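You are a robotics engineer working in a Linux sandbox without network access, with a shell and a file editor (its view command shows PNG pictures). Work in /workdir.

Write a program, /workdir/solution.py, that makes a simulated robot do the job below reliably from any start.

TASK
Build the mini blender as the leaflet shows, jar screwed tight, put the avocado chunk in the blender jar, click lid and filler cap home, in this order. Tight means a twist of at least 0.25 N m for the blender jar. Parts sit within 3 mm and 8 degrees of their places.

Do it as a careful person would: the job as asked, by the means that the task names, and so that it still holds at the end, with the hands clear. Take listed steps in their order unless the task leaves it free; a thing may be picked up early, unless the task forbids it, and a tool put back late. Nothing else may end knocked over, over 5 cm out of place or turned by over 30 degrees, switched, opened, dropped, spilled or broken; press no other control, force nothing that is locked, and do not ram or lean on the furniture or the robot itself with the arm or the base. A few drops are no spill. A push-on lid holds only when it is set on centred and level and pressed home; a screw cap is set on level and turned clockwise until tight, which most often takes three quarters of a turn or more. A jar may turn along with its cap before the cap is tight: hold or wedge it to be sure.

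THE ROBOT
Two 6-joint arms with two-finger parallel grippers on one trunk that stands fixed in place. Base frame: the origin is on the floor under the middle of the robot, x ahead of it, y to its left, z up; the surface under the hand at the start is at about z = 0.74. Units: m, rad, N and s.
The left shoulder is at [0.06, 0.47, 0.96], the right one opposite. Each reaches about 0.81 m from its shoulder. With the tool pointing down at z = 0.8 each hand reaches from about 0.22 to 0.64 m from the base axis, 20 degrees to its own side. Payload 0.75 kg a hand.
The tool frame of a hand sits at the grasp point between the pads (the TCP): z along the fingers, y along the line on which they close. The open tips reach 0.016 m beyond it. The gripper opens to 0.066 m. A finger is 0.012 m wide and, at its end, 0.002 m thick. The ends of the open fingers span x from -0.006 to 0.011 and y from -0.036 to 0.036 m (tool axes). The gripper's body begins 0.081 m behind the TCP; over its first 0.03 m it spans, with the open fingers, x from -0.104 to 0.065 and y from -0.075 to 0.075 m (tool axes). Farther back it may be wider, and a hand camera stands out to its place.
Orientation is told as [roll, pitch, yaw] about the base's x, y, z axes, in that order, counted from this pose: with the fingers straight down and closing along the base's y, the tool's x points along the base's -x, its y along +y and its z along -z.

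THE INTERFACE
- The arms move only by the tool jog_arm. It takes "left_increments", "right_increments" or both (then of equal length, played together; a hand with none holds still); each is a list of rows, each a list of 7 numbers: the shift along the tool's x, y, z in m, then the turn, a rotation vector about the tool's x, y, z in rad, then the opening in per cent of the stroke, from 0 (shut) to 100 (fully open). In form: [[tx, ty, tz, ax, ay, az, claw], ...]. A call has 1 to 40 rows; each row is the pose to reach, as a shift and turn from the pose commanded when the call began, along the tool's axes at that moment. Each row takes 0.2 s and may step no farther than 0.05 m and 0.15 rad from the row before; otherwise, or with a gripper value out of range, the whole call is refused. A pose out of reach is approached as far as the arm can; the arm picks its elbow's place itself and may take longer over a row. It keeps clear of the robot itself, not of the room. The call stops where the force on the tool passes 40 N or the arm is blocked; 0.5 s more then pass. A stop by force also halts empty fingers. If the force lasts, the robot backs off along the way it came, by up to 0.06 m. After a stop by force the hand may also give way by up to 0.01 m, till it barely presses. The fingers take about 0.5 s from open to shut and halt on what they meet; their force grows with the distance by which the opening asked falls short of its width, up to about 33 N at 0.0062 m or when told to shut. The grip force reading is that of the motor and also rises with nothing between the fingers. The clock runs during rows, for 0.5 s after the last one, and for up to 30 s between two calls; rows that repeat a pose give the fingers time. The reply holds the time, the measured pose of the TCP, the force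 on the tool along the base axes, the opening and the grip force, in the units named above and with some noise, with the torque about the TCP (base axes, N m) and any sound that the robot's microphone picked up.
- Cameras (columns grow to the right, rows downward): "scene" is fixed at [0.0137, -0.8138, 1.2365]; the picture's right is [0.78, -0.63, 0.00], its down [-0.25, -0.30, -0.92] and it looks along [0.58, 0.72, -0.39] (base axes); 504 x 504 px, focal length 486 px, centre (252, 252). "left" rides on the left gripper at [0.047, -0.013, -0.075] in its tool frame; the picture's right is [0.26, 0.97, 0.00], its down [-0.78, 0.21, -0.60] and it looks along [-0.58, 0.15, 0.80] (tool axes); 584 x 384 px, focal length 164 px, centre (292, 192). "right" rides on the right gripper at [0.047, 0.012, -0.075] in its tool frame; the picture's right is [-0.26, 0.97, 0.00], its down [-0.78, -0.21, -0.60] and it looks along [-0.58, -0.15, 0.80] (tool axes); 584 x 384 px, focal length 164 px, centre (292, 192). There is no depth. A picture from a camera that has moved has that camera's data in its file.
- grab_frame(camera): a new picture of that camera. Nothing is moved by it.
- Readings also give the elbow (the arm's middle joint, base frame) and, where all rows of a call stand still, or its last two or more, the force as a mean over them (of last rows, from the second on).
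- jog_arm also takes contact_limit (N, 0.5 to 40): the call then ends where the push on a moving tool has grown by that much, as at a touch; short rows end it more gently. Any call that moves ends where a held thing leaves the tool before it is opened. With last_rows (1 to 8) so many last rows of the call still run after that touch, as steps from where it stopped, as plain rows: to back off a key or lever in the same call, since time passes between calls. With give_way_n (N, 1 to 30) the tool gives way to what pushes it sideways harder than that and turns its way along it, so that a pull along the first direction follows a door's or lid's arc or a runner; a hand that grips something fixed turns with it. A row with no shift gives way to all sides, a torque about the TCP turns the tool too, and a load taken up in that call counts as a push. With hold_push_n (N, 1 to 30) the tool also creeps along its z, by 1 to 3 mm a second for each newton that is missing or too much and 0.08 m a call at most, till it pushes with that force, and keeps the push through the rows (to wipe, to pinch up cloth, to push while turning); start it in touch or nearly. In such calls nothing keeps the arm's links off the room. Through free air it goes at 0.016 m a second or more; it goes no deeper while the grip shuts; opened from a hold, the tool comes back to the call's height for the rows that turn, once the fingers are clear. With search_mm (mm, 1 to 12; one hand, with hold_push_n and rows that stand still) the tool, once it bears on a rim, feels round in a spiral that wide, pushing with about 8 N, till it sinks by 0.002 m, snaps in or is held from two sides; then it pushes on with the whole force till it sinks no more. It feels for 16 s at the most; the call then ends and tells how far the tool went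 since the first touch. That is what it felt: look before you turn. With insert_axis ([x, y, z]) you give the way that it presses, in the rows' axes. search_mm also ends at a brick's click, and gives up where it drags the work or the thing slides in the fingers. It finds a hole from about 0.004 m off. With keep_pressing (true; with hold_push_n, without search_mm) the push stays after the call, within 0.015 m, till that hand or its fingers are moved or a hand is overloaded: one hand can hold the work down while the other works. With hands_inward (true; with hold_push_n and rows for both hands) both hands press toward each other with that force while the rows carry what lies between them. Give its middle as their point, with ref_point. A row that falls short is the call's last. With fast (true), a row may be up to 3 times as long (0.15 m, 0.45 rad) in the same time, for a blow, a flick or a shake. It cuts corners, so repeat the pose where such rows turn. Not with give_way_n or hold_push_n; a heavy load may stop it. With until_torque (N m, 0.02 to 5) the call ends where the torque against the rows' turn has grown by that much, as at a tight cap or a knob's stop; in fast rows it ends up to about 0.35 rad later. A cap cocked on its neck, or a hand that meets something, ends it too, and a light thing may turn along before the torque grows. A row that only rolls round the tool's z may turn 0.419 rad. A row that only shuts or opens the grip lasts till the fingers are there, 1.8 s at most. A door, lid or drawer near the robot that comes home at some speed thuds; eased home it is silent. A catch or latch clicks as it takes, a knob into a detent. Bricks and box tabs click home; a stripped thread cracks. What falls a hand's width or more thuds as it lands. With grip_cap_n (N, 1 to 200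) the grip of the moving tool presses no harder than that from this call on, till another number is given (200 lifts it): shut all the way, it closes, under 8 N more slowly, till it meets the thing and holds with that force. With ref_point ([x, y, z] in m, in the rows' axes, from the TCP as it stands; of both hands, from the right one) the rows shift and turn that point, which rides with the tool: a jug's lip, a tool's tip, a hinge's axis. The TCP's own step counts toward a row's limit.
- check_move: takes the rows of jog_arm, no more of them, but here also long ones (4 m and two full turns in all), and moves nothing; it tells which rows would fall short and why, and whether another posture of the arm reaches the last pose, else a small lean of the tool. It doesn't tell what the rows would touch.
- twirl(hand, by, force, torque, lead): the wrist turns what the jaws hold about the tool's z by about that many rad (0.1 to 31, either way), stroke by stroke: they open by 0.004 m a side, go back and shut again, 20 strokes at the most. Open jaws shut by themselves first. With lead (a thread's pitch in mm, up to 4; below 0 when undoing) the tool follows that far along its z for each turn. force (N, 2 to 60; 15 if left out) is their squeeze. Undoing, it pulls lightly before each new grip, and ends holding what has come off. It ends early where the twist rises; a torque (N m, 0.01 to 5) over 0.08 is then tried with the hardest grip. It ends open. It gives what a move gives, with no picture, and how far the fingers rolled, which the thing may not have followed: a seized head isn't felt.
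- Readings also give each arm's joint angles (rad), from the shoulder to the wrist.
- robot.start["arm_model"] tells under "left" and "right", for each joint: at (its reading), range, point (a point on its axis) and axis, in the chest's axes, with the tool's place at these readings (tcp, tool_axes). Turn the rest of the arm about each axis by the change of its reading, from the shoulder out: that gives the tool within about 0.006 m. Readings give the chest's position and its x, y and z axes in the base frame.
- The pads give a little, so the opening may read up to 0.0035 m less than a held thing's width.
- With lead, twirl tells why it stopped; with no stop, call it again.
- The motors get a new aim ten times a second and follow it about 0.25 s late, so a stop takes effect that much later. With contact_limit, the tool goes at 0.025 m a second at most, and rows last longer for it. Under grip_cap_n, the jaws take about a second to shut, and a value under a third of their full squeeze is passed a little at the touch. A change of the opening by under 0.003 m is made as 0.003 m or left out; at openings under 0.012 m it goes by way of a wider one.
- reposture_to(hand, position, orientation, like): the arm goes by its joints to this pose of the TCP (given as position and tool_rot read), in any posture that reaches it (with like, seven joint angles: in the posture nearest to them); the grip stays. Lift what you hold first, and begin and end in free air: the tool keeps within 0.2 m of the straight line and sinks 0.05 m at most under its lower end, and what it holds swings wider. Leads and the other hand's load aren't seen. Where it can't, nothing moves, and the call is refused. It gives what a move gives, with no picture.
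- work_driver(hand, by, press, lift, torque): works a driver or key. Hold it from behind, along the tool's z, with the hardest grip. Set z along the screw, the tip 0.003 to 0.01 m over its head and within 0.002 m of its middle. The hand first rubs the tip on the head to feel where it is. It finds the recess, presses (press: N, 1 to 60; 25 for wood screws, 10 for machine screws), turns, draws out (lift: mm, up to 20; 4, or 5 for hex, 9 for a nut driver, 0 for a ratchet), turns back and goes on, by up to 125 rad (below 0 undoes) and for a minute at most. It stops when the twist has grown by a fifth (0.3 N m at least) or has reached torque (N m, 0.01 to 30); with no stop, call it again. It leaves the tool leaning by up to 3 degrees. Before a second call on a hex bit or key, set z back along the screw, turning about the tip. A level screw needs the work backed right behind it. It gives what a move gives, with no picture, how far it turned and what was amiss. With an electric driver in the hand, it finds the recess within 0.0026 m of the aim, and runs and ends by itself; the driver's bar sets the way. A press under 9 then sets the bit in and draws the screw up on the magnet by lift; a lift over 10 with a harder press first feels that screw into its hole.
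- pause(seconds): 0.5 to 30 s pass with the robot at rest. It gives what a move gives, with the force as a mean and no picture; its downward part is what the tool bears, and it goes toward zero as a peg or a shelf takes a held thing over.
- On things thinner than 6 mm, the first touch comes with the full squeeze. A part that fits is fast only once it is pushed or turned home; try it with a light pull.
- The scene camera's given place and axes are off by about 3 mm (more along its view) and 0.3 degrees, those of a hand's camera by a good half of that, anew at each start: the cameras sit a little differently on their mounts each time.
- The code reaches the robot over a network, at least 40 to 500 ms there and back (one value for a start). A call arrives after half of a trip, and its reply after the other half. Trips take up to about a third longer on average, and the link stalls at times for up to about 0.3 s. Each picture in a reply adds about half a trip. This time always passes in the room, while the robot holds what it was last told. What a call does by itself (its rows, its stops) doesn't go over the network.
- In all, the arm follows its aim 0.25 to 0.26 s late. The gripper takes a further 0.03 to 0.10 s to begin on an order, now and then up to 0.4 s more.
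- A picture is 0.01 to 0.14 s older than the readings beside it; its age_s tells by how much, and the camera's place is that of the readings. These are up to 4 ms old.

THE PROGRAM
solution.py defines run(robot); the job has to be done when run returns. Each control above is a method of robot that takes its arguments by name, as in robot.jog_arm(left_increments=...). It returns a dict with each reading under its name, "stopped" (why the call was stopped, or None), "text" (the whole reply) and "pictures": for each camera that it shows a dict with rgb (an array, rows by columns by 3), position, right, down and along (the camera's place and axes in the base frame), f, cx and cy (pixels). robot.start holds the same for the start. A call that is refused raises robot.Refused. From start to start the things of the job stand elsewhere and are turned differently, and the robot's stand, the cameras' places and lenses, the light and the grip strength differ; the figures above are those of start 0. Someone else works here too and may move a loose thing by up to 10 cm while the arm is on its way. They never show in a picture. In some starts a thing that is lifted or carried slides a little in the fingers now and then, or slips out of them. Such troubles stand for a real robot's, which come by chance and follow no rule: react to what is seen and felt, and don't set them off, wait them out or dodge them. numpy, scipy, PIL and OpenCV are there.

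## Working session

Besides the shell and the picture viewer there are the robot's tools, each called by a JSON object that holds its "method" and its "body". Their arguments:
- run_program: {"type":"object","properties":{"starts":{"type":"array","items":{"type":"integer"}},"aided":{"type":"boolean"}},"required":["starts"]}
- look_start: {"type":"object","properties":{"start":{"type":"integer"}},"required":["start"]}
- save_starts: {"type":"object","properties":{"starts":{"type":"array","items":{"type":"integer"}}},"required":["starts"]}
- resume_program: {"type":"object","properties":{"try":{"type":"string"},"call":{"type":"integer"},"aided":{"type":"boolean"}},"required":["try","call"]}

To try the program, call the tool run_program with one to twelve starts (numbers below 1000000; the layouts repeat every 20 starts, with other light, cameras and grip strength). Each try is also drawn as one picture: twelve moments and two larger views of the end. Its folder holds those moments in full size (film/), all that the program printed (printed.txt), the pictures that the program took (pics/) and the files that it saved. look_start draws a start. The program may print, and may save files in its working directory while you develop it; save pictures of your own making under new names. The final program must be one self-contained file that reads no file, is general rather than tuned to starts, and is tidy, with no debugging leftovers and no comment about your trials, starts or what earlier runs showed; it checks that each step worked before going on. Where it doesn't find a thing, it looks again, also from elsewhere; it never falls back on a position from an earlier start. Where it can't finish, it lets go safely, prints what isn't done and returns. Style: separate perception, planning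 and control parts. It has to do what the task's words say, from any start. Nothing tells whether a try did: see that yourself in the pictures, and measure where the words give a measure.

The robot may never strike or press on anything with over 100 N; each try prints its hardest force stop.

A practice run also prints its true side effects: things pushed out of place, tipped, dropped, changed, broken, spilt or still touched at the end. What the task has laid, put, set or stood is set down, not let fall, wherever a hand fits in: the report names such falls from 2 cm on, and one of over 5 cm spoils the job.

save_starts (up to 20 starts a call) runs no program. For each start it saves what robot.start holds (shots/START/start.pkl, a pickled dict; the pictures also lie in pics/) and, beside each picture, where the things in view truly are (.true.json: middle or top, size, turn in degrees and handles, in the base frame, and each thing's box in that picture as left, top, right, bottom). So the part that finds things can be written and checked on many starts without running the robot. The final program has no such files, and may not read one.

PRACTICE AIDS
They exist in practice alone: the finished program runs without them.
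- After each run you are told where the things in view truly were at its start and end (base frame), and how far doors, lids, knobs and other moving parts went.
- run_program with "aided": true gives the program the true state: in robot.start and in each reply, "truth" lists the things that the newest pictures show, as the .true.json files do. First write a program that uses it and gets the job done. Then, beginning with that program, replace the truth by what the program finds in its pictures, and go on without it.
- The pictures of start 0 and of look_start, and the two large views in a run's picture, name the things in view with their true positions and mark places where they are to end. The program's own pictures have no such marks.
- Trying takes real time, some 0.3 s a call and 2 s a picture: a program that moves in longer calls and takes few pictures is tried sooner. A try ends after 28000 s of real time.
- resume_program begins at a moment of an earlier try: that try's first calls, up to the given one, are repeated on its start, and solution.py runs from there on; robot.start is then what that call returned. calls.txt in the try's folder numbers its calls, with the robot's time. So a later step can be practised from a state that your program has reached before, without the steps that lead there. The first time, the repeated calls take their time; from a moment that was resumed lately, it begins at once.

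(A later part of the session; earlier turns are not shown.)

```bash
cd /workdir && cat src/f_plan.py
```

```text
# ======================================================================================
# Planning: grasps and room for the hand
# ======================================================================================

BEST_MERIT = 5.0
TILT_COST = 0.1 / DEG
RAIL_X = 0.165  # a low hand has to keep ahead of the robot's own frame
NEAREST_BASE_X = RAIL_X + 0.203
CLUTTER = 0.06  # how high the hand's body stays over whatever lies behind the trays
STEEPEST_LEAN = 52 * DEG  # of a hand that works near the table


def hand_pose(point, heading, tilt, behind=0.0):
    """The pose that has the point between the fingertips, or that far behind them."""
    axes = tool_axes(heading, tilt)
    return frame(point - axes @ (TIP - behind * UP), axes)


def box_points(*spans):
    """A grid of points through a box, given its spans (mm)."""
    steps = [np.linspace(low, high, int((high - low) / 22) + 2) for low, high in spans]
    return np.reshape(np.meshgrid(*steps), (3, -1)).T * MM


# The fingers' rail, the camera, the bracket behind the hand and the wrist, in the tool's axes.
HAND_BODY = np.vstack([box_points((-28, 28), (-75, 75), (-100, -81)), box_points((30, 66), (-25, 25), (-88, -68)),
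                       box_points((-118, -40), (-28, 28), (-140, -98)), box_points((-30, 30), (-32, 32), (-210, -125))])


def finger_points(width, closed=None):
    """Points spread over the fingers, and over their tips' way to a closed width, in the tool's axes."""
    shares = np.linspace(0, 1, 12)[:, None] ** 1.5
    edges = [((7.7, 2, 16), (25, 36, -50)), ((-1.8, 2, 16), (-26, 22, -52)), ((3, 2, 16), (0, 29, -51))]
    finger = np.vstack([np.add(start, shares * np.subtract(end, start)) for start, end in edges]) * MM
    finger = np.vstack([finger, box_points((-22, 22), (22, 42), (-66, -60))])
    swept = [finger[finger[:, 2] > 0] + (0, passed / 2, 0) for passed in np.linspace(closed or width, width, 4)[:-1]]
    finger = np.vstack([finger + (0, width / 2, 0), *swept])
    return np.vstack([finger, finger * (1, -1, 1)])


def hand_points(width):
    return np.vstack([finger_points(width), HAND_BODY])


def bearing(arm, point):
    """The heading from the arm's shoulder to a point."""
    return np.arctan2(point[1] - arm.chain.shoulder[1], point[0] - arm.chain.shoulder[0])


def distance(arm, point):
    return np.linalg.norm(point[:2] - arm.chain.shoulder[:2])


def headroom(model, pose, hand):
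    """How far a thing at that pose reaches above the fingertips of a hand."""
    return carry(pose, model.corners)[:, 2].max() - carry(hand, TIP)[2] + TIP_HALF_WIDTH * abs(hand[2, 0])


def merits(arm, poses, widths, bench, but, hover=45 * MM):
    """How well poses suit the arm: room for the hand, reach to spare, and a wrist near the middle of its roll."""
    spare = LONGEST_STRETCH - np.array([max(arm.chain.stretch(pose), arm.chain.stretch(raised(pose, hover)))
                                        for pose in poses])
    roll = np.abs([wrap(yaw_of(pose @ frame(axes=FINGERS_DOWN)) - bearing(arm, pose[:3, 3])) for pose in poses])
    fingers, body = (np.array([carry(pose, points) for pose in poses]) for points in (finger_points(*widths), HAND_BODY))
    gap = bench.room(fingers, but).min(1)
    headway = body[..., 2] - np.maximum(bench.tops(body, 15 * MM, but), TRAY_Z + CLUTTER * bench.beyond(body))
    fit = (spare > 4 * MM) & (roll < 155 * DEG) & (gap > 0) & (headway.min(1) > 6 * MM) & (body[..., 0].min(1) > RAIL_X)
    return np.where(fit, 4 * np.minimum(gap / (8 * MM), 1) + np.minimum(spare / (15 * MM), 1) - 0.3 * roll, -np.inf)


def outstretched(arm, point, roll=0.0, tilt=0.0):
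    """The pose at the point, rolled about the fingers, that leans outward no more than the reach demands."""
    for lean in np.arange(tilt, 60 * DEG, 5 * DEG):
        pose = frame(point, tool_axes(bearing(arm, point), lean) @ turn((0, 0, -roll)))
        if arm.chain.stretch(pose) < LONGEST_STRETCH - 8 * MM and arm.chain.posture(pose) is not None:
            return pose
    return None


def mouth_tilt(arm, mouth):
    """The least tilt at which the fingertips reach a point a little above the jar's mouth."""
    for tilt in np.arange(0, 50) * DEG:
        pose = hand_pose(mouth, bearing(arm, mouth), tilt, -20 * MM)
        if arm.chain.stretch(pose) < LONGEST_STRETCH - 3 * MM:
            return tilt
    return np.inf


class Part:
    """How a thing is taken and fitted (mm).

    It sits at `seat` in the base's frame, on its `host`. Of its `entry`, the first height above the seat is where it
    may first touch, and below the second it has gone in. The fingers come with the `opening` and hold it `tip` above
    its foot, where it is as wide as `width`. A push fit has a `pad`, the opening and height at which the fingertips
    bear on its top. A keyed part fits only at its own turn.
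    """

    squeeze = 200
    closing = 0.0
    reach = 4 * MM  # how far the fingertips pass the point that they hold
    run_in = 0.0  # how far the fingers come in along the thing's axis, once they are down
    slack = 1.8 * MM  # by how much the opening may exceed the width when nothing else is caught

    def __init__(self, model, host, seat, entry, opening, tip, width, pad=None, keyed=False):
        self.model, self.host, self.seat = model, host, np.array(seat) * MM
        self.entry, self.entered = np.array(entry) * MM
        self.opening, self.tip, self.width = opening * MM, tip * MM, width * MM
        self.pad = pad and np.array(pad) * MM
        self.keyed = keyed
        self.spins = np.arange(0, 2 * np.pi - 0.01, model.period if keyed else 15 * DEG)

    @property
    def load(self):
        return self.width - 8 * MM, self.width + 5 * MM

    @property
    def release(self):
        return min(self.width + 10 * MM, STROKE)

    @property
    def pinch(self):
        """The middle of what the pads hold, in the tool's axes."""
        return TIP - min((self.model.height - self.tip) / 2, 11 * MM) * UP

    def grasps(self, heading, tilt):
        """Poses of the hand in the thing's frame."""
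        height = self.tip + self.reach * np.cos(tilt) + TIP_HALF_WIDTH * np.sin(tilt)
        return [hand_pose(height * UP, heading, tilt, self.reach)]

    def settled(self, grip):
        """The thing's pose in the tool's axes once the fingers have centred it."""
        grip = grip.copy()
        grip[1, 3] = 0
        return grip

    def seat_pose(self, bench):
        """Where it is to sit: upright, and in line with its host as that was last seen."""
        base = bench.loose[BASE]
        point = np.r_[carry(base, self.seat)[:2], base[2, 3] + self.seat[2]]
        if self.host is not BASE:
            top = carry(base @ bench.sitting.get(self.host, bench.fitted[self.host]), self.host.height * UP)
            point[:2] = top[:2]
        return upright(*point, yaw_of(base))


class RingPart(Part):
    """A soft ring, held from inside by fingers that spread."""

    closing = 33.5 * MM
    slack = 3 * MM

    @property
    def load(self):
        return self.width - 4 * MM, self.closing - 0.4 * MM

    @property
    def release(self):
        return self.opening


class JarPart(Part):
    """A jar too wide for the hand, pinched by its slanting wall."""

    SLANT = 4.7 * DEG
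    WALL = 34.8 * MM  # the radius of the wall's middle at the rim

    @property
    def load(self):
        return 0.4 * MM, 8 * MM

    @property
    def release(self):
        return 18 * MM

    def grasps(self, heading, tilt):
        depth = (self.model.height - self.tip) / 2
        along = np.array([np.cos(heading), np.sin(heading), 0])
        poses = []
        for side in (1, -1):
            outward = side * np.cross(UP, along)
            if outward[1] < np.cos(50 * DEG):
                point = (self.tip + depth) * UP + (self.WALL - depth * np.tan(self.SLANT)) * outward
                poses.append(frame(point, turn(-side * self.SLANT * along)) @ hand_pose(0, heading, tilt, depth))
        return poses

    def settled(self, grip):
        return grip


class ChunkPart(Part):
    """Soft food, held gently by its long sides."""

    squeeze = 4
    slack = 10 * MM

    @property
    def load(self):
        return 18 * MM, 40 * MM

    def grasps(self, heading, tilt):
        return super().grasps(heading, tilt) if abs(np.cos(heading)) < np.sin(16 * DEG) else []


class FallenPart(Part):
    """A round thing that has fallen over, pinched across its axis at its `waist` (mm above its foot).

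    Let go at a lean of up to `rocking` degrees, it rocks onto its foot; without that, this hold only moves it.
    """

    slack = 4 * MM

    def __init__(self, model, waist, opening, width, rocking=None):
        super().__init__(model, None, (0, 0, 0), (0, 0), opening, waist - 4, width)
        self.waist, self.rocking = waist * MM * UP, rocking and rocking * DEG

    def turns(self, pose):
        """The angles by which to turn it toward upright, each with the hand's tilts that allow it."""
        angles = lean_of(pose) - np.arange(self.rocking, 0, -12 * DEG) if self.rocking else []
        if lean_of(pose) > 160 * DEG:
            angles = np.array([70, 82]) * DEG
        return [(0.0, np.array([0, 10, -10, 20, -20]) * DEG),
                *[(angle, np.arange(angle - STEEPEST_LEAN, STEEPEST_LEAN, 5 * DEG)) for angle in angles]]

    def headings(self, pose):
        """The directions in which its top may be swung up."""
        if lean_of(pose) < 160 * DEG:
            return [np.arctan2(pose[1, 2], pose[0, 2])]
        across = np.arange(0, 360, 20) * DEG
        return np.arctan2(pose[1, 1], pose[0, 1]) + across[(np.abs(np.cos(across)) > 0.5) | (self.model is not COLLAR)]

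    def pinches(self, pose):
        return [carry(pose, self.waist)]

    def rightings(self, pose):
        """Angles to turn it by, each with a pose of the hand to take it and the thing's pose once it is turned."""
        for heading, point, (angle, tilts) in product(self.headings(pose), self.pinches(pose), self.turns(pose)):
            turned = swung(point, angle * np.array([np.sin(heading), -np.cos(heading), 0])) @ pose
            for tilt, (flip, side) in product(tilts, ((0, -1), (np.pi, 1))):
                yield angle, hand_pose(point, heading + flip, side * tilt, self.reach), turned


class FallenJarPart(FallenPart):
    """A jar on its side, pinched by its wall through its mouth."""

    reach = 9 * MM
    run_in = 28 * MM
    load, release = JarPart.load, JarPart.release

    def turns(self, pose):
        return [(angle, tilts[tilts > lean_of(pose) - 50 * DEG]) for angle, tilts in super().turns(pose) if angle]

    def pinches(self, pose):
        across = (JarPart.WALL - MM) * unit(np.cross(UP, pose[:3, 2]))
        return [carry(pose, self.waist) - np.sign(across @ pose[:3, 1]) * across]

    settled = JarPart.settled


PARTS = [
    Part(COUPLING, BASE, (0, 0, 72), (11, 9), 46, 3.5, 27, pad=(18, 14)),
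    Part(KNOB, BASE, (KNOB_SHAFT, 0, 25.7), (9, 5), 46, 3, 28.6, pad=(12, 16.3), keyed=True),
    Part(COLLAR, BASE, (0, 0, 72), (12, 4), 66, 16, 58.1, keyed=True),
    Part(PLATE, COLLAR, (0, 0, 86.5), (21, 3), 32, 8.5, 13.4),
    RingPart(RING, COLLAR, (0, 0, 93), (14, 4), 24, 0.8, 30),
    Part(BEATER, PLATE, (0, 0, 105), (10, 9), 32, 5.5, 12.7, pad=(5, 16)),
]
JAR_PART = JarPart(JAR, COLLAR, (0, 0, 103), (7, 2.9), 24, 88, 2.9)
CHUNK_PART = ChunkPart(AVOCADO, JAR, (0, 0, 121), (87, 0), 52, 9, 28)
TOP_PARTS = [
    Part(LID, JAR, (0, 0, 201), (8, 4.5), 58, 11, 38.9, pad=(54, 9.2)),
    Part(CAP, LID, (0, 0, 217.5), (7.5, 4.5), 48, 10, 28.3, pad=(12, 20)),
]
FALLEN_PARTS = [
    FallenPart(COUPLING, 7, 46, 27, 42), FallenPart(KNOB, 8, 46, 28.6, 38), FallenPart(COLLAR, 21, 66, 58.1, 38),
    FallenPart(PLATE, 3.5, 64, 50, 62), FallenPart(BEATER, 10.5, 28, 12.7, 48), FallenPart(CAP, 13, 48, 28.3, 25),
    FallenPart(JAR, 18, 66, 56), FallenJarPart(JAR, 100, 30, 3.5, 3),
]
TIGHT_SEAT = 98 * MM  # how high the jar's foot is once it is screwed down


def grasp_options(arms, bench, part):
    """Ways to take a loose thing, best first: their worth, the arm and the hand's pose."""
    pose, options = bench.loose[part.model], []
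    if has_fallen(pose):
        raise Awkward("it has fallen over")
    for arm in arms:
        ahead = bearing(arm, pose[:3, 3]) - yaw_of(pose)
        tilts, hands = zip(*[(tilt, pose @ hand) for heading in ahead + np.arange(-150, 151, 10) * DEG
                             for tilt in np.arange(0, 46, 3) * DEG for hand in part.grasps(heading, tilt)])
        worths = merits(arm, hands, (part.opening, part.width), bench, [part.model]) - TILT_COST * np.array(tilts)
        options += [(worth, arm, hand) for worth, hand in zip(worths, hands) if worth > -np.inf]
    return sorted(options, key=lambda option: -option[0])


def plan_fitting(arms, bench, part):
    """The arm, the hand's pose to take the thing and its turn on the seat, such that both ends suit the arm."""
    seat = part.seat_pose(bench)
    but = [part.model, *bench.fitted] + [BASE] * (part.model is not KNOB)
    best, plan = -np.inf, None
    for worth, arm, hand in grasp_options(arms, bench, part):
        if worth + BEST_MERIT <= best:
            break
        ends = [seat @ upright(0, 0, 0, spin) @ inverse(bench.loose[part.model]) @ hand for spin in part.spins]
        totals = worth + merits(arm, ends, (part.release, part.width), bench, but, part.entry + 25 * MM)
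        k = totals.argmax()
        if totals[k] > best and all(arm.chain.posture(pose) is not None for pose in (hand, ends[k])):
            best, plan = totals[k], (arm, hand, part.spins[k])
    if plan is None:
        raise Awkward("no arm can both take it and fit it")
    return plan


def plan_filling(arms, bench, part, mouth):
    """The arm and the hand's pose to take the chunk, favouring the arm that dips more steeply into the jar."""
    costs = {arm: 2 * TILT_COST * mouth_tilt(arm, mouth) for arm in arms}
    options = sorted(grasp_options(arms, bench, part), key=lambda option: costs[option[1]] - option[0])
    for _, arm, hand in options:
        if costs[arm] < np.inf and arm.chain.posture(hand) is not None:
            return arm, hand
    raise Awkward("no arm can both take it and reach the jar")


def free_spots(bench, model):
    """The points on each tray that have the most room round them."""
    def room(spot):
        return min([bench.inset(spot)] + [np.linalg.norm(pose[:2, 3] - spot[:2]) - other.radius
                                          for other, pose in bench.things().items() if other is not model])

    grid = [(x, y, TRAY_Z - TABLE_Z) for x in np.arange(-0.09, 0.05, 0.02) for y in np.arange(-0.075, 0.08, 0.025)]
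    spots = [spot for tray in bench.trays for spot in sorted(carry(tray, grid), key=room)[-4:]]
    return [spot for spot in spots if room(spot) > model.radius + 15 * MM]


def setting_options(arms, bench, part):
    """Ways to take a thing, best first: their worth, the arm, the hand's pose, the kind of hold, and its turned pose."""
    model, pose, options = part.model, bench.loose[part.model], []
    if not has_fallen(pose):
        return [(*option, part, pose) for option in grasp_options(arms, bench, part)]
    for arm, kind in product(arms, (kind for kind in FALLEN_PARTS if kind.model is model)):
        ways = list(kind.rightings(pose))
        worths = merits(arm, [way[1] for way in ways], (kind.opening, kind.width), bench, [model]) if ways else []
        options += [(worth + (BEST_MERIT + 2 * angle) * (angle > 0), arm, hand, kind, turned)
                    for worth, (angle, hand, turned) in zip(worths, ways) if worth > -np.inf]
    return sorted(options, key=lambda option: -option[0])


def plan_setting(arms, bench, part):
    """The arm, the hand's pose and the kind of hold to take a thing, and a pose with room round it to set it down at.

    A thing that still lies on its side there had best point its top toward the robot.
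    """
    model, spots = part.model, free_spots(bench, part.model)
    best, plan = -np.inf, None
    for worth, arm, hand, kind, turned in setting_options(arms, bench, part) if spots else []:
        if worth + BEST_MERIT <= best + 1.5:
            break
        footed = model.footed(turned[:3, :3])
        places = [upright(*spot, yaw) @ footed for spot in spots for yaw in np.arange(0, 360, 20) * DEG]
        ends = [place @ inverse(bench.loose[model]) @ hand for place in places]
        totals = worth + merits(arm, ends, (kind.release, kind.width), bench, [model])
        if lean_of(turned) > 70 * DEG:
            totals -= 1 + np.array(places)[:, 0, 2]
        for k in np.argsort(-totals)[:12]:
            clear = bench.room(carry(places[k], model.corners[::3]), [model]).min() > 4 * MM
            if totals[k] > best and clear and all(arm.chain.posture(raised(pose, lift)) is not None
                                                  for pose in (hand, ends[k]) for lift in (0, 0.06)):
                best, plan = totals[k], (arm, hand, kind, places[k])
    if plan is None:
        raise Setback("no arm can take it")
    return plan


def strain(arms, point):
    """By how much a place for the base is too far for upright work: low for the left arm, high for the right."""
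    return max(distance(arms[0], point) - 0.57, distance(arms[1], point) - 0.545)


def work_place(arms, bench):
    """The place that the arms reach best among those to which the base slides freely, or None if it is there."""
    base = bench.loose[BASE]
    outline = BASE.corners[BASE.corners[:, 2] < 13 * MM][::2]

    def leeway(pose):
        points = carry(pose, outline)
        return min(-bench.inset(points).max(), bench.room(points, [BASE, *bench.fitted, *TRAYS]).min() - MM)

    nearest = max(bench.trays[0][0, 3] - TRAY_HALF[0] + 50 * MM, NEAREST_BASE_X)  # the table reaches as far as the tray
    places = [upright(x, base[1, 3] + y, base[2, 3]) for x in nearest + np.arange(0, 0.12, 0.01)
              for y in np.arange(-0.1, 0.1, 0.005)]
    needed = min(leeway(base) - MM, 10 * MM)
    for place in sorted(places, key=lambda place: strain(arms, place[:3, 3])):
        if strain(arms, place[:3, 3]) > strain(arms, base[:3, 3]) - 15 * MM:
            break
        step = twist_between(base, place)
        if all(leeway(nudged(base, share * step)) >= needed for share in np.linspace(0.1, 1, 10)):
            return place
    return None


def housing_grasp(base, tilt):
    """The hand's pose to hold the base by the housing of its knob."""
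    return base @ hand_pose(np.array([-80, 0, 8]) * MM, 0.0, tilt)


def plan_drag(arms, bench, place):
    """The arm and its tilt to draw the base to a place."""
    for tilt in np.arange(15, 60, 5) * DEG:
        poses = [raised(housing_grasp(base, tilt), lift) for base in (bench.loose[BASE], place) for lift in (0, 0.06)]
        arm = min(arms, key=lambda arm: max(arm.chain.stretch(pose) for pose in poses))
        if all(arm.chain.stretch(pose) < LONGEST_STRETCH - 8 * MM for pose in poses):
            return arm, tilt
    raise Setback("no arm reaches the base")


def passing_heights(bench, poses, points, margin):
    """How high the tool has to be at each of the poses for the points in its axes to pass over the things."""
    spots = np.array([carry(pose, points) for pose in poses])
    tops = np.maximum(bench.tops(spots, margin), bench.stray_top)
    return np.array(poses)[:, 2, 3] + (tops - spots[..., 2]).max(1) + 12 * MM
```

```bash
cd /workdir && cat src/b_control.py && cat dev/f16.py && cat dev/x_log.py
```

```text
# ======================================================================================
# Control
# ======================================================================================

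STROKE = 0.066
JOINT_STIFFNESS = np.array([45.0, 280.0, 260.0, 15.0, 80.0, 10.0])  # N m per rad
SAG = 2.45e-3  # rad per N m of the arm's weight
FRICTION = 1.85e-3  # rad per N m of the arm's weight
PLAIN_FRICTION = np.array([2.0, 0.0, 0.0, 1.5, 2.5, 2.5]) * 1e-3  # rad


class Arm:
    """Moves one arm in joint space, making up for the sag and the friction of its soft joints.

    `told` is the chain by which the robot reads and takes poses, `chain` the calibrated one. A joint stays put
    while its aim lies within a dead band below its angle, so it is aimed at that end of the band in whose
    direction it has to go, and at the middle when it has to stay.
    """

    def __init__(self, robot, side):
        self.robot, self.side = robot, side
        start = robot.start
        self.told = self.chain = Chain(start["arm_model"][side], np.array(start["chest position"]))
        self._read(start)
        self.told_mount = self.mount = inverse(self.pose) @ camera_pose(start["pictures"][side])
        self.trim = np.zeros(6)
        self.claw = 100.0
        self.aim = None
        self.load = None  # the range of the opening while the hand holds something
        self.clicks = 0

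    def _read(self, reply):
        axes = Rotation.from_euler("xyz", reply[self.side + "_tool_rot"]).as_matrix() @ FINGERS_DOWN
        angles = np.array(reply[self.side + "_joint angles"])[Chain.JOINTS]
        self.joints = self.told.blend(angles, frame(reply[self.side + "_position"], axes))
        self.width = reply[self.side + "_gripper_width"]
        self.squeeze = reply[self.side + "_finger_force"]
        self.force = np.array(reply.get(self.side + "_mean force", reply[self.side + "_wrist_force"]))
        self.torque = np.array(reply[self.side + "_torque"])
        self.reply = reply

    def _call(self, control, **arguments):
        try:
            self._read(control(**arguments))
        except self.robot.Refused as refusal:
            raise Setback(f"the robot refused a move ({refusal})") from refusal
        self.clicks += any("heard" in line and ("snap" in line or "click" in line)
                           for line in self.reply["text"].splitlines())

    @property
    def pose(self):
        return self.chain.pose(self.joints)

    def look(self):
        return Picture(self.robot.grab_frame(camera=self.side)["pictures"][self.side], self)

    def lead(self, joints, ways=0):
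        """The aims for the joints to arrive at these angles going their ways (1, -1, or 0 to stay)."""
        torques = self.told.weight_torques(joints)
        return joints - SAG * torques + self.trim + ways * (PLAIN_FRICTION + FRICTION * np.abs(torques))

    def anchor(self):
        """Makes the commanded pose known without moving the hand."""
        self.aim = self.lead(self.joints)
        pose = self.told.pose(self.aim)
        angles = Rotation.from_matrix(pose[:3, :3] @ FINGERS_DOWN).as_euler("xyz")
        self._call(self.robot.reposture_to, hand=self.side, position=pose[:3, 3].tolist(),
                   orientation=angles.tolist(), like=np.insert(self.aim, 2, 0).tolist())

    def play(self, aims, **options):
        """Sends joint aims as rows and tells whether they all ran."""
        rows, last = [], self.aim
        for aim in aims:
            step = twist_between(self.told.pose(last), self.told.pose(aim))
            parts = int(max(np.linalg.norm(step[:3]) / 0.045, np.linalg.norm(step[3:]) / 0.135)) + 1
            rows += [last + (aim - last) * (k + 1) / parts for k in range(parts)]
            last = aim
        for first in range(0, len(rows), 40):
            chunk, back = rows[first:first + 40], inverse(self.told.pose(self.aim))
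            steps = [back @ self.told.pose(aim) for aim in chunk]
            increments = [[*map(float, step[:3, 3]), *map(float, turn_vector(step)), float(self.claw)]
                          for step in steps]
            self._call(self.robot.jog_arm, **{self.side + "_increments": increments}, **options)
            self.aim, stopped = chunk[-1], self.reply["stopped"] or "out of reach" in self.reply["text"]
            if stopped:
                self.anchor()
            if self.load and not self.load[0] < self.width < self.load[1]:
                self.load = None
                raise Slip("it slipped out of the fingers")
            if stopped:
                return False
        return True

    def follow(self, path, free=True):
        """Leads the joint readings along a path; in free air, what they miss its end by trims later aims."""
        aims = []
        for last, joints in zip([self.joints, *path], path):
            step = joints - last
            ways = np.sign(step) * (np.abs(step) > 0.02 * np.abs(step).max())
            aims.append(self.lead(joints, ways))
        done = self.play(aims + aims[-1:])
        if free:
            if not done:
                raise Setback("the arm was stopped on its way")
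            self.trim += 0.2 * (ways != 0) * np.clip(path[-1] - self.joints, -4e-3, 4e-3)

    def _eased(self, target, pace, least=0):
        step = twist_between(self.pose, target)
        count = int(max(np.linalg.norm(step[:3]) / pace, np.linalg.norm(step[3:]) / (4 * pace), least)) + 2
        return (1 - np.cos(np.pi * np.arange(1, count + 1) / count)) / 2

    def path(self, poses):
        path = [self.joints]
        for pose in poses:
            path.append(self.chain.solve(pose, path[-1]))
            if path[-1] is None:
                raise Setback("a pose is out of reach")
        return path[1:]

    def move(self, target, pace=0.02, free=True):
        """Goes to the target along a straight line, by about `pace` for each row."""
        start, step = self.pose, twist_between(self.pose, target)
        self.follow(self.path([nudged(start, share * step) for share in self._eased(target, pace)]), free)

    def haul(self, target, stride=0.015):
        """Goes to the target against friction, leaning into it by as much as the joints trail."""
        start, step = self.pose, twist_between(self.pose, target)
        count = int(np.linalg.norm(step[:3]) / stride) + 1
        strain = np.zeros(6)
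        for joints in self.path([nudged(start, min((k + 1) / count, 1) * step) for k in range(count + 2)]):
            last, aim = self.aim, self.lead(joints) + strain
            if not self.play([last + (aim - last) * share for share in (0.33, 0.67, 1)]):
                return
            strain = np.clip(strain + 0.6 * (joints - self.joints), -6 / JOINT_STIFFNESS, 6 / JOINT_STIFFNESS)

    def arc(self, target, pace=0.022):
        """The poses on the way to the target when all joints turn in step."""
        goal = self.chain.posture(target)
        if goal is None:
            raise Setback("a pose is out of reach")
        step = goal - self.joints
        shares = self._eased(target, pace, np.abs(step).max() / (4 * pace))
        return [self.chain.pose(self.joints + share * step) for share in shares]

    def swing(self, target, height=0.0):
        """Goes to the target along the arc, but nowhere below the height."""
        self.follow(self.path([self.aloft(pose, height) for pose in self.arc(target)]))

    def aloft(self, pose, height=0.0):
        """The pose raised to at least that height, and drawn toward the shoulder as far as the reach demands."""
        pose = raised(pose, max(0.0, height - pose[2, 3]))
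        inward = unit((self.chain.shoulder - pose[:3, 3]) * (1, 1, 0))
        for _ in range(60):
            if self.chain.stretch(pose) < LONGEST_STRETCH - 2 * MM:
                break
            pose[:3, 3] += 3 * MM * inward
        return pose

    def travel(self, target, height):
        """Goes up to the height, across, and down to the target."""
        if self.pose[2, 3] < height - 3 * MM:
            self.move(self.aloft(self.pose, height))
        above = self.aloft(target, height)
        self.swing(above, height)
        if not np.allclose(above, target):
            self.move(target)

    def rest(self):
        """Lets every joint stand free in the middle of its dead band."""
        self.play([self.lead(self.joints)] * 2)

    def set_fingers(self, width, squeeze=200):
        self.claw = float(np.clip(100 * width / STROKE, 0, 100))
        self.play([self.aim] * (6 if squeeze < 200 else 3), grip_cap_n=squeeze)

    def open_wide(self):
        if self.width < STROKE - 3 * MM:
            self.set_fingers(STROKE)

    def bear(self, joints, force, twist=(0, 0, 0)):
        """The aims that make the hand, held up at these readings, exert a force and a twist."""
        torques = self.chain.jacobian(joints).T @ np.r_[force, twist]
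        ways = np.sign(torques) * (np.abs(torques) > 0.3) * np.array([0, 1, 1, 0, 0, 0])
        return self.lead(joints, ways) + torques / JOINT_STIFFNESS

    def press(self, force):
        """Pushes straight down, free to slide sideways."""
        self.play([self.bear(self.joints, -force * UP)] * 3)

    def glide(self, target, height, point=TIP):
        """Comes down on the target from that height in short steps, which steer a point given in the tool's axes.

        It ends early where something bears the hand, and tells how far above the target that is.
        """
        self.move(self.aloft(raised(target, height + 8 * MM)), 8 * MM)
        self.move(raised(target, height), 8 * MM, free=False)
        outward = unit((target[:3, 3] - self.chain.shoulder) * (1, 1, 0))
        across, last_way = np.cross(UP, outward), 0
        for _ in range(int(height / (2 * MM)) + 5):
            error = carry(target, point) - carry(self.pose, point)
            if error[2] > -0.7 * MM or self.force[2] > 6:
                break
            step, aside = np.clip(-error[2], 1.5 * MM, 3.5 * MM), error @ across
            way = np.sign(aside) * (abs(aside) > 0.4 * MM)
            shift = np.clip(0.5 * error @ outward, -0.3 * step, 0.3 * step) * outward - step * UP
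            shift += (0.5 * aside * abs(way) + 0.7 * MM * (way - last_way)) * across
            last_way, aim = way, self.told.solve(frame(shift) @ self.told.pose(self.aim), self.aim)
            if aim is None or not self.play([aim] * 2):
                break
        return self.pose[2, 3] - target[2, 3]

    def lower(self, target, height, point=TIP):
        """Glides down until something bears the hand, and lets it sink in; tells how far above the target that is."""
        self.glide(raised(target, -2 * MM), height + 2 * MM, point)
        for _ in range(4):
            level = self.pose[2, 3]
            self.press(5)
            if level - self.pose[2, 3] < 0.5 * MM:
                break
        return self.pose[2, 3] - target[2, 3]

    @property
    def clockwise(self):
        """The sign with which the last joint turns the hand clockwise, seen from above."""
        return -np.sign(self.chain.jacobian(self.joints)[5, 5])

    @property
    def twist(self):
        """The clockwise twist that the hand exerts, by the torque reading and by how far the wrist trails."""
        return (self.torque[2] + JOINT_STIFFNESS[5] * self.clockwise * (self.aim[5] - self.joints[5]) - 0.1) / 2
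from logs import *
import time
def fitp(model,grip,pinch,picture,zs,reaches=(6,4,2.5,1.5)):
    def pose(values): return swung(pinch, values[3:]) @ grip @ frame(values[:3])
    view = inverse(picture.arm.mount)
    s = Sighting(picture, model.shape, lambda values: view @ pose(values), jitter=(0.1 * MM, 0.02 * DEG))
    fit = Fit([s], (MM, MM, zs, 2 * DEG, 2 * DEG, 2 * DEG),reaches)
    return pose(fit.values), fit.support()
for run in sys.argv[1:]:
    L,pics=load(run); g0=None; held=[]
    for k,(p,e) in enumerate(zip(pics,L['pics'])):
        if p.tag!='jar' or not e['hold'] or e['hold'][0]!='blender jar': g0=None; continue
        if g0 is None: g0=e['hold'][1]; p0=pics[k-1]; z0=(p0.tool@g0)[2,3]-p0.truth['blender jar']['centre'][2]; cnt=0
        cnt+=1
        if cnt>4: continue
        tz=(p.tool@g0)[2,3]-p.truth['blender jar']['centre'][2]-z0
        res=[]
        for sink in (0,4,8,12):
            for sw in (-5,0,5):
                g=swung(JAR_PART.pinch,(0,sw*DEG,0))@g0@frame((0,0,-sink*MM))
                G,s=fitp(JAR,g,JAR_PART.pinch,p,1.5*MM); res.append((s,G))
        res.sort(key=lambda r:-r[0]); s,G=res[0]
        sk=lambda G:-1000*((p.tool@G)[2,3]-(p.tool@g0)[2,3])
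        print(run[-2:],'#%d'%p.index,'true sink %.1f'%(1000*tz),'best %.2f sink %.1f'%(s,sk(G)),twist_between(g0,G)/np.repeat((MM,DEG),3),'others',' '.join('%.2f/%.1f'%(a,sk(b)) for a,b in res[2:9:3]))
import pickle, time, traceback
np.set_printoptions(precision=1,suppress=True,linewidth=200)
NAMES={'drive coupling':COUPLING,'speed knob':KNOB,'jar collar':COLLAR,'spindle plate':PLATE,'sealing ring':RING,'blunt beater':BEATER,'jar lid':LID,'filler cap':CAP,'mini blender base':BASE,'blender jar':JAR,'avocado chunk':AVOCADO}
TNAME={m:n for n,m in NAMES.items()}; MODELS={m.name:m for m in NAMES.values()}
LOG=dict(pics=[],calls=[],meas=[],cps=[]); TRUTH={}; TAG=['']; JOB=[None]; LINES=[]; SHIFT={}
_print=print
def note(*a): LINES.append('[%d] '%(JOB[0].robot.n if JOB[0] else 0)+' '.join(str(x) for x in a))
def print(*a): _print('[%d]'%(JOB[0].robot.n if JOB[0] else 0),*a); note('!!',*a)
def truth_of(rep): return {t['name']+' top'*('centre' not in t):t for t in rep.get('truth',[]) if 'centre' in t or 'top' in t}
class Proxy:
    def __init__(s,robot,start=None,n=0): s._r=robot; s.start=start or robot.start; s.n=n; s.Refused=robot.Refused; TRUTH.update(truth_of(s.start)); TRUTH.update(truth_of(robot.start))
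    def __getattr__(s,k):
        f=getattr(s._r,k)
        def g(**kw):
            s.n+=1; rep=f(**kw); new=truth_of(rep); j=JOB[0]
            for n,t in new.items():
                if n in NAMES and n in TRUTH and not(n=='mini blender base' and j.busy and j.busy.claw==0 and not j.hold) and not(j.hold and j.hold.part.model is NAMES[n]) and NAMES[n] not in j.bench.fitted and np.linalg.norm(np.subtract(t['centre'],TRUTH[n]['centre']))>0.004: note('MOVED',n,TRUTH[n]['centre'],'->',t['centre'],'yaw',TRUTH[n]['yaw'],t['yaw'],'tilt',t['tilt'])
            TRUTH.update(new)
            LOG['calls'].append((s.n,TAG[0],k,kw,{a:b for a,b in rep.items() if a not in('pictures','truth')}))
            if rep.get('stopped'): note('stopped: %s'%str(rep['stopped'])[:150])
            for l in rep['text'].split('\n'):
                if 'heard' in l.lower(): note(l[:100])
            s.last=rep; return rep
        return g
def arm_state(a): return dict(chain=dict(a.chain.__dict__),mount=a.mount,trim=a.trim.copy(),aim=a.aim,claw=a.claw,clicks=a.clicks,reply={k:v for k,v in a.reply.items() if k not in('pictures','truth')})
def set_state(a,s):
    a.chain=copy.copy(a.chain); a.chain.__dict__.update(s['chain']); a.mount=s['mount']; a.trim=s['trim']; a.aim=s['aim']; a.claw=s['claw']; a.clicks=s['clicks']; a._read(s['reply'])
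def bench_state(b): return dict(trays=b.trays,loose={m.name:p.copy() for m,p in b.loose.items()},fitted={m.name:p.copy() for m,p in b.fitted.items()})
def true_pose(m):
    n=TNAME[m]; b=JOB[0].bench
    if n not in TRUTH or not b.trays: return None
    t=TRUTH[n]; shift=SHIFT.setdefault(0,b.trays[0][:2,3]-TRUTH['blue drying tray']['centre'][:2]); z=t['centre'][2]-t['size'][2]/2; f=b.floor(np.array(t['centre']))
    return upright(*(shift+t['centre'][:2]),f if abs(z-f)<2*MM else z,(t['yaw']+90)*DEG)@frame((0.021*(m is BASE),-0.016*(m is JAR),0))
def terr(m,P):
    T=true_pose(m)
    if T is None: return ''
    if TRUTH[TNAME[m]]['tilt']>40: return 'err %s tilt %.0f/%s'%(1000*(m.middle(P)-T[:3,3])[:2],lean_of(P)/DEG,TRUTH[TNAME[m]]['tilt'])
    return 'err %s'%(1000*(P[:3,3]-T[:3,3]))+(' %.0f'%(wrap(yaw_of(P)-yaw_of(T),m.period)/DEG) if m.period else '')+' tilt %.0f/%s'%(lean_of(P)/DEG,TRUTH[TNAME[m]]['tilt'])
def wrapf(owner,name,after):
    f=owner[name] if isinstance(owner,dict) else getattr(owner,name)
    def g(*a,**k):
        r=f(*a,**k); after(r,*a,**k); return r
    owner.__setitem__(name,g) if isinstance(owner,dict) else setattr(owner,name,g)
def _look(p,a):
    d=dict(a.robot.last['pictures'][a.side]); d['rgb']=np.asarray(d['rgb'],np.uint8); j=JOB[0]; p.index=len(LOG['pics'])
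    LOG['pics'].append(dict(n=a.robot.n,tag=TAG[0],side=a.side,data=d,arm=arm_state(a),truth=dict(TRUTH),bench=bench_state(j.bench),hold=j.hold and (j.hold.part.model.name,j.hold.grip.copy())))
wrapf(Arm,'look',_look); G=globals(); QUIET=[0]
wrapf(G,'calibrate',lambda r,*a: note('cal %.2f'%r[1]))
def _m(r,m,pose,pics,*a,**k):
    if k.get('reaches'): note('see #%d'%pics[-1].index,m.name,'%.2f'%r[1],1000*twist_between(pose,r[0])[:3],terr(m,r[0]))
wrapf(G,'measure',_m)
wrapf(G,'sift',lambda r,m,poses,pics: note('sift #%d'%(pics[-1].index if pics else -1),m.name,' '.join('L%.0f/%.2f'%(lean_of(p)/DEG,s) for p,s in r[:4]),terr(m,r[0][0]) if r else ''))
wrapf(G,'plan_setting',lambda r,arms,b,part: note('setting',r[0].side,type(r[2]).__name__,'t%.0f>%.0f L%.0f>%.0f'%(180-lean_of(r[1])/DEG,180-lean_of(r[3]@inverse(b.loose[part.model])@r[1])/DEG,lean_of(b.loose[part.model])/DEG,lean_of(r[3])/DEG),1000*r[3][:3,3]))
wrapf(G,'candidates',lambda r,b,m,pics,c,rad: note('cand #%d'%(pics[-1].index if pics else -1),m.name,' '.join('%.2f'%s for _,s in r[:3]),terr(m,r[0][0]) if r else ''))
_find=Job.find
def find(j,m): note('FIND',m.name); _find(j,m)
Job.find=find
def _h(r,h,*a,**k):
    if abs(h.slide[0])>1.1*MM or abs(h.slide[1])>1.1*DEG: note('slide #%d'%r.index,h.slide/(MM,DEG),'w%.1f'%(1000*r.width),terr(h.part.model,h.pose))
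wrapf(Hold,'look',_h)
wrapf(G,'measure_pinched',lambda r,m,grip,pinch,p: note('pinched #%d %.2f'%(p.index,r[1]),twist_between(grip,r[0])/np.repeat((MM,DEG),3),terr(m,p.tool@r[0])))
wrapf(Job,'has_entered',lambda r,j: note('entered',r,1000*(j.hold.pose[:3,3]-j.hold.part.seat_pose(j.bench)[:3,3]),terr(j.hold.part.model,j.hold.pose)))
wrapf(G,'measure_stack',lambda r,b,m,pics,*a,**k: note('stack #%d'%pics[-1].index,m.name,'%.2f %.2f'%r[2:],1000*twist_between(b.loose[BASE],r[0])[:3],'on',1000*r[1][:3,3],terr(m,r[0]@r[1])))
wrapf(G,'greenness',lambda r,*a: note('green %.2f'%r))
wrapf(G,'work_place',lambda r,arms,b: r is None or note('place',1000*r[:3,3],'from',1000*b.loose[BASE][:3,3]))
def _p(r,arms,b,part,*a):
    note('plan',r[0].side,'tilt %.0f roll %.0f'%((np.pi-lean_of(r[1]))/DEG,wrap(yaw_of(r[1]@frame(axes=FINGERS_DOWN))-bearing(r[0],r[1][:3,3]))/DEG),'room %.0f'%(1000*b.room(carry(r[1],finger_points(part.opening,part.width)),[part.model]).min()),np.array(r[2:])/DEG)
wrapf(G,'plan_fitting',_p); wrapf(G,'plan_filling',_p)
wrapf(Arm,'glide',lambda r,a,T,h,p=TIP: note('glide',1000*(carry(a.pose,p)-carry(T,p)),'F%.0f w%.1f'%(a.force[2],1000*a.width)))
wrapf(Arm,'press',lambda r,a,f: f==5 or note('press %d z %.1f F%.0f'%(f,1000*(carry(a.pose,TIP)[2]-TABLE_Z),a.force[2])))
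wrapf(Arm,'haul',lambda r,a,T: note('haul err',1000*twist_between(T,a.pose)[:3]))
_tw=Arm.twist.fget; TW=[]
Arm.twist=property(lambda a:(TW.append(round(float(_tw(a)),2)),TW[-1])[1])
wrapf(Job,'tighten',lambda r,j: note('twists',len(TW),TW[-8:],'max early',max(TW[:-6] or [0])))
_attempt=Job.attempt
def attempt(j,name,step):
    TAG[0]=name.split()[-1] if name[0]=='F' else name.split()[0]; note('=====',name,'t=%.0f'%max(a.reply['time_s'] for a in j.arms))
    LOG['cps'].append(dict(name=name,n=j.robot.n,arms=[arm_state(a) for a in j.arms],bench=bench_state(j.bench),busy=j.busy and j.busy.side,truth=dict(TRUTH)))
    return _attempt(j,name,step)
Job.attempt=attempt
RESUME=None; HOOKS=[]
def run(robot):
    if RESUME:
        L=pickle.load(open('/workdir/runs/%s/log.pkl'%RESUME[0],'rb')); c=[c for c in L['cps'] if c['n']==RESUME[1]][0]; TRUTH.update(c['truth'])
        j=JOB[0]=Job(Proxy(robot,L['start'],c['n'])); TRUTH.update(c['truth'])
        for a,s in zip(j.arms,c['arms']): set_state(a,s)
        b=j.bench; b.trays=c['bench']['trays']; b.loose={MODELS[k]:p for k,p in c['bench']['loose'].items()}; b.fitted={MODELS[k]:p for k,p in c['bench']['fitted'].items()}
        j.busy=next((a for a in j.arms if a.side==c['busy']),None); steps=j.steps(); k=([n for n,_ in steps]+[c['name']]).index(c['name'])%len(steps) or 1; j.steps=lambda: steps[k:k+(RESUME[2] if len(RESUME)>2 else 99)]
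    else: j=JOB[0]=Job(Proxy(robot))
    for h in HOOKS: h(j)
    t0=time.process_time()
    try: j.work()
    except Exception: _print(traceback.format_exc()[-700:])
    finally:
        note('cpu %.0f'%(time.process_time()-t0)); LOG['start']=j.robot.start; pickle.dump(LOG,open('log.pkl','wb')); open('notes.txt','w').write('\n'.join(LINES)+'\n')
```

```bash
cd /workdir && cat src/a_geometry.py && cat dev/plan_check.py && cat dev/r.py && cat dev/build.py && cat dev/n.sh
```

```text
"""Builds the mini blender, puts the avocado in and closes it.

The file has four parts: geometry, control (arms), perception (hand cameras) and planning (the job).
Lengths are in m and angles in rad unless a name or a comment says otherwise.
"""
import copy
from functools import partial
from itertools import product

import cv2
import numpy as np
from scipy.spatial import cKDTree
from scipy.spatial.transform import Rotation

MM = 1e-3
DEG = np.pi / 180
TABLE_Z = 0.740
TRAY_Z = 0.7445
UP = np.array([0.0, 0.0, 1.0])
FINGERS_DOWN = np.diag([-1.0, 1.0, -1.0])
LONGEST_STRETCH = 0.596
TIP = np.array([2.9, 0.0, 16.0]) * MM  # the middle of the fingertips, in the tool's axes
TIP_HALF_WIDTH = 4.7 * MM


class Setback(Exception):
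    """A step did not work out."""


class Slip(Setback):
    """A thing has left the fingers."""


class Awkward(Setback):
    """A thing cannot be taken to its place from how it lies."""


# ======================================================================================
# Geometry
# ======================================================================================

def turn(vector):
    return cv2.Rodrigues(np.asarray(vector, float))[0]


def turn_vector(matrix):
    return Rotation.from_matrix(matrix[:3, :3]).as_rotvec()


def frame(point=(0, 0, 0), axes=None):
    pose = np.eye(4)
    pose[:3, 3] = point
    if axes is not None:
        pose[:3, :3] = axes
    return pose


def upright(x, y, z, yaw=0.0):
    return frame((x, y, z), turn((0, 0, yaw)))


def inverse(pose):
    return frame(-pose[:3, :3].T @ pose[:3, 3], pose[:3, :3].T)


def carry(pose, points):
    return np.asarray(points) @ pose[:3, :3].T + pose[:3, 3]


def nudged(pose, twist):
    """The pose shifted and turned about its own origin, along the outer axes."""
    return frame(pose[:3, 3] + twist[:3], turn(twist[3:]) @ pose[:3, :3])


def swung(point, vector):
    """The motion that turns about a point."""
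    return frame(point, turn(vector)) @ frame(-point)


def twist_between(start, end):
    return np.r_[end[:3, 3] - start[:3, 3], turn_vector(end[:3, :3] @ start[:3, :3].T)]


def raised(pose, height):
    return frame(pose[:3, 3] + height * UP, pose[:3, :3])


def yaw_of(pose):
    return np.arctan2(pose[1, 0] - pose[0, 1], pose[0, 0] + pose[1, 1])


def lean_of(pose):
    return np.arccos(np.clip(pose[2, 2], -1, 1))


def has_fallen(pose):
    return lean_of(pose) > 45 * DEG


def wrap(angle, period=2 * np.pi):
    return (angle + period / 2) % period - period / 2


def unit(vectors):
    return vectors / (np.linalg.norm(vectors, axis=-1, keepdims=True) + 1e-12)


def tool_axes(heading, tilt):
    """Fingers that lean toward the heading and close along a level line across it."""
    return turn((0, 0, heading)) @ turn((0, -tilt, 0)) @ FINGERS_DOWN


class Chain:
    """Kinematics of one arm."""

    JOINTS = [0, 1, 3, 4, 5, 6]

    def __init__(self, model, chest):
        self.home = np.array(model["at"])[self.JOINTS]
        self.limits = np.array(model["range"])[self.JOINTS]
        self.points = np.array(model["point"])[self.JOINTS] + chest
        self.axes = unit(np.array(model["axis"])[self.JOINTS])
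        axes = Rotation.from_matrix(np.array(model["tool_axes"]).T).as_matrix()
        self.tool = frame(np.array(model["tcp"]) + chest, axes)

    @property
    def shoulder(self):
        return self.points[1]

    def adjusted(self, stand, offsets):
        """The chain on a displaced stand, with offsets added to its joint readings."""
        chain = copy.copy(self)
        chain.home, chain.tool = self.home - offsets, stand @ self.tool
        chain.points, chain.axes = carry(stand, self.points), self.axes @ stand[:3, :3].T
        return chain

    def _walk(self, joints):
        pose, axes, points = np.eye(4), [], []
        for axis, point, angle in zip(self.axes, self.points, joints - self.home):
            axes.append(pose[:3, :3] @ axis)
            points.append(carry(pose, point))
            step = turn(axis * angle)
            pose = pose @ frame(point - step @ point, step)
        return pose @ self.tool, np.array(axes), np.array(points)

    def pose(self, joints):
        return self._walk(joints)[0]

    def jacobian(self, joints):
        pose, axes, points = self._walk(joints)
        return np.vstack([np.cross(axes, pose[:3, 3] - points).T, axes.T])

    def solve(self, target, joints):
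        """The joint angles near the given ones that reach the target, or None."""
        joints = np.array(joints, float)
        for _ in range(40):
            error = twist_between(self.pose(joints), target)
            if np.abs(error).max() < 1e-6:
                return joints
            slope = self.jacobian(joints)
            step = np.linalg.solve(slope.T @ slope + 1e-7 * np.eye(6), slope.T @ error)
            joints += step * min(1.0, 0.3 / np.abs(step).max())
        return None

    def blend(self, joints, pose, spreads=(0.6e-3, 0.25 * MM, 0.8e-3)):
        """A compromise of joint angles and a tool pose, given the spreads of angle, place and turn."""
        weights = 1 / np.repeat(spreads[1:], 3)
        slope = self.jacobian(joints) * weights[:, None]
        error = twist_between(self.pose(joints), pose) * weights
        return joints + np.linalg.solve(slope.T @ slope + np.eye(6) / spreads[0] ** 2, slope.T @ error)

    def weight_torques(self, joints):
        """Roughly what the arm's weight asks of the shoulder and the elbow (N m), zero for the other joints."""
        pose, axes, points = self._walk(joints)
        centres = np.array([(points[1] + points[2]) / 2, (points[2] + points[4]) / 2, carry(pose, (0, 0, -0.11))])
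        weights = np.outer([8.0, 9.0, 9.0], -UP)
        torques = np.zeros(6)
        for k in (1, 2):
            torques[k] = axes[k] @ np.cross(centres[k - 1:] - points[k], weights[k - 1:]).sum(0)
        return torques

    def stretch(self, target):
        """How far the wrist is from the shoulder with the tool at the target."""
        length = np.linalg.norm(self.tool[:3, 3] - self.points[4])
        return np.linalg.norm(carry(target, (0, 0, -length)) - self.shoulder)

    def posture(self, target):
        """Elbow-up joint angles for the target, clear of the limits and of a straight wrist, or None."""
        if self.stretch(target) > LONGEST_STRETCH:
            return None
        seed = self.home.copy()
        now, wanted = self.tool[:3, 3] - self.shoulder, target[:3, 3] - self.shoulder
        seed[0] += self.axes[0, 2] * wrap(np.arctan2(wanted[1], wanted[0]) - np.arctan2(now[1], now[0]))
        seed[5] = wrap(seed[5] + self.axes[5, 2] * yaw_of(target @ inverse(self.pose(seed))))
        joints = self.solve(target, seed)
        if joints is None:
            return None
        joints[5] = wrap(joints[5])
        free = np.all((joints > self.limits[:, 0] + 0.1) & (joints < self.limits[:, 1] - 0.1))
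        return joints if free and joints[4] > 0.3 else None
import sys; sys.path.insert(0,'/workdir/dev')
from lib import *; import pickle,json,glob,time
np.set_printoptions(precision=0,suppress=True)
NAMES={'drive coupling':COUPLING,'speed knob':KNOB,'jar collar':COLLAR,'spindle plate':PLATE,'sealing ring':RING,'blunt beater':BEATER,'jar lid':LID,'filler cap':CAP,'mini blender base':BASE,'blender jar':JAR,'avocado chunk':AVOCADO}
class R: pass
for s in map(int,sys.argv[1:]):
    r=R(); r.start=pickle.load(open(f'/workdir/shots/{s}/start.pkl','rb')); arms=[Arm(r,h) for h in('left','right')]; d={}
    for f in glob.glob(f'/workdir/shots/{s}/pics/*.true.json'):
        T=json.load(open(f)); T=T if isinstance(T,list) else T.get('things',T); d.update({t['name']:t for t in T if 'centre' in t})
    b=Bench([upright(*d[n]['centre'][:2],TABLE_Z,(d[n]['yaw']+90)*DEG) for n in('blue drying tray','pink drying tray')])
    for n,m in NAMES.items():
        if n in d: t=d[n]; b.loose[m]=upright(*t['centre'][:2],b.floor(np.array(t['centre'])),(t['yaw']+90)*DEG)@frame((0.021*(m is BASE),-0.016*(m is JAR),0))
    t0=time.time(); P=work_place(arms,b); a,t=plan_drag(arms,b,P); out=['%d %s>%s %s%d'%(s,1000*b.loose[BASE][:2,3],1000*P[:2,3],a.side[0],t/DEG)]; b.loose[BASE]=P; out.append(str(work_place(arms,b) is None)[0])
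    for part in PARTS+[JAR_PART,CHUNK_PART]+TOP_PARTS:
        m=part.model; mouth=carry(P,0.208*UP)
        try:
            pl=plan_filling(arms,b,part,mouth) if m is AVOCADO else plan_fitting(arms,b,part)
            out.append('%s:%s%.0f/%.0f'%(m.name.split()[-1][:3],pl[0].side[0],(np.pi-lean_of(pl[1]))/DEG,min(99,1000*b.room(carry(pl[1],finger_points(part.opening,part.width)),[m]).min())))
        except Exception as e: out.append(m.name+' FAIL '+repr(e))
        b.loose.pop(m,None)
        if m is not AVOCADO: b.fitted[m]=frame(part.seat)
    print(*out,'w',[round(mouth_tilt(a,mouth+0.005*UP)/DEG) for a in arms],'%.0fs'%(time.time()-t0))
RESUME=('034_start28',536)
def _lost(j): j.bench.lost={JAR}; j.find(JAR)
HOOKS.append(_lost)
import sys,glob
parts=sorted(glob.glob('/workdir/src/[a-y]_*.py'))
txt=''.join(open(p).read() for p in parts)
open('/workdir/dev/lib.py','w').write(txt)
if len(sys.argv)>1:
    extra=''.join('\n\n'+open(p).read() for p in sys.argv[1:] if p!='final')
    open('/workdir/solution.py','w').write(txt+extra)
#!/bin/bash
# n.sh RUN FROM TO [grep -v pattern]
awk -v a=$2 -v b=$3 '{n=substr($1,2)+0} n>=a&&n<=b' runs/$1/notes.txt | grep -v "${4:-XXXX}" | sed 's/  */ /g; s/\[ /[/g' | cut -c1-135
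```

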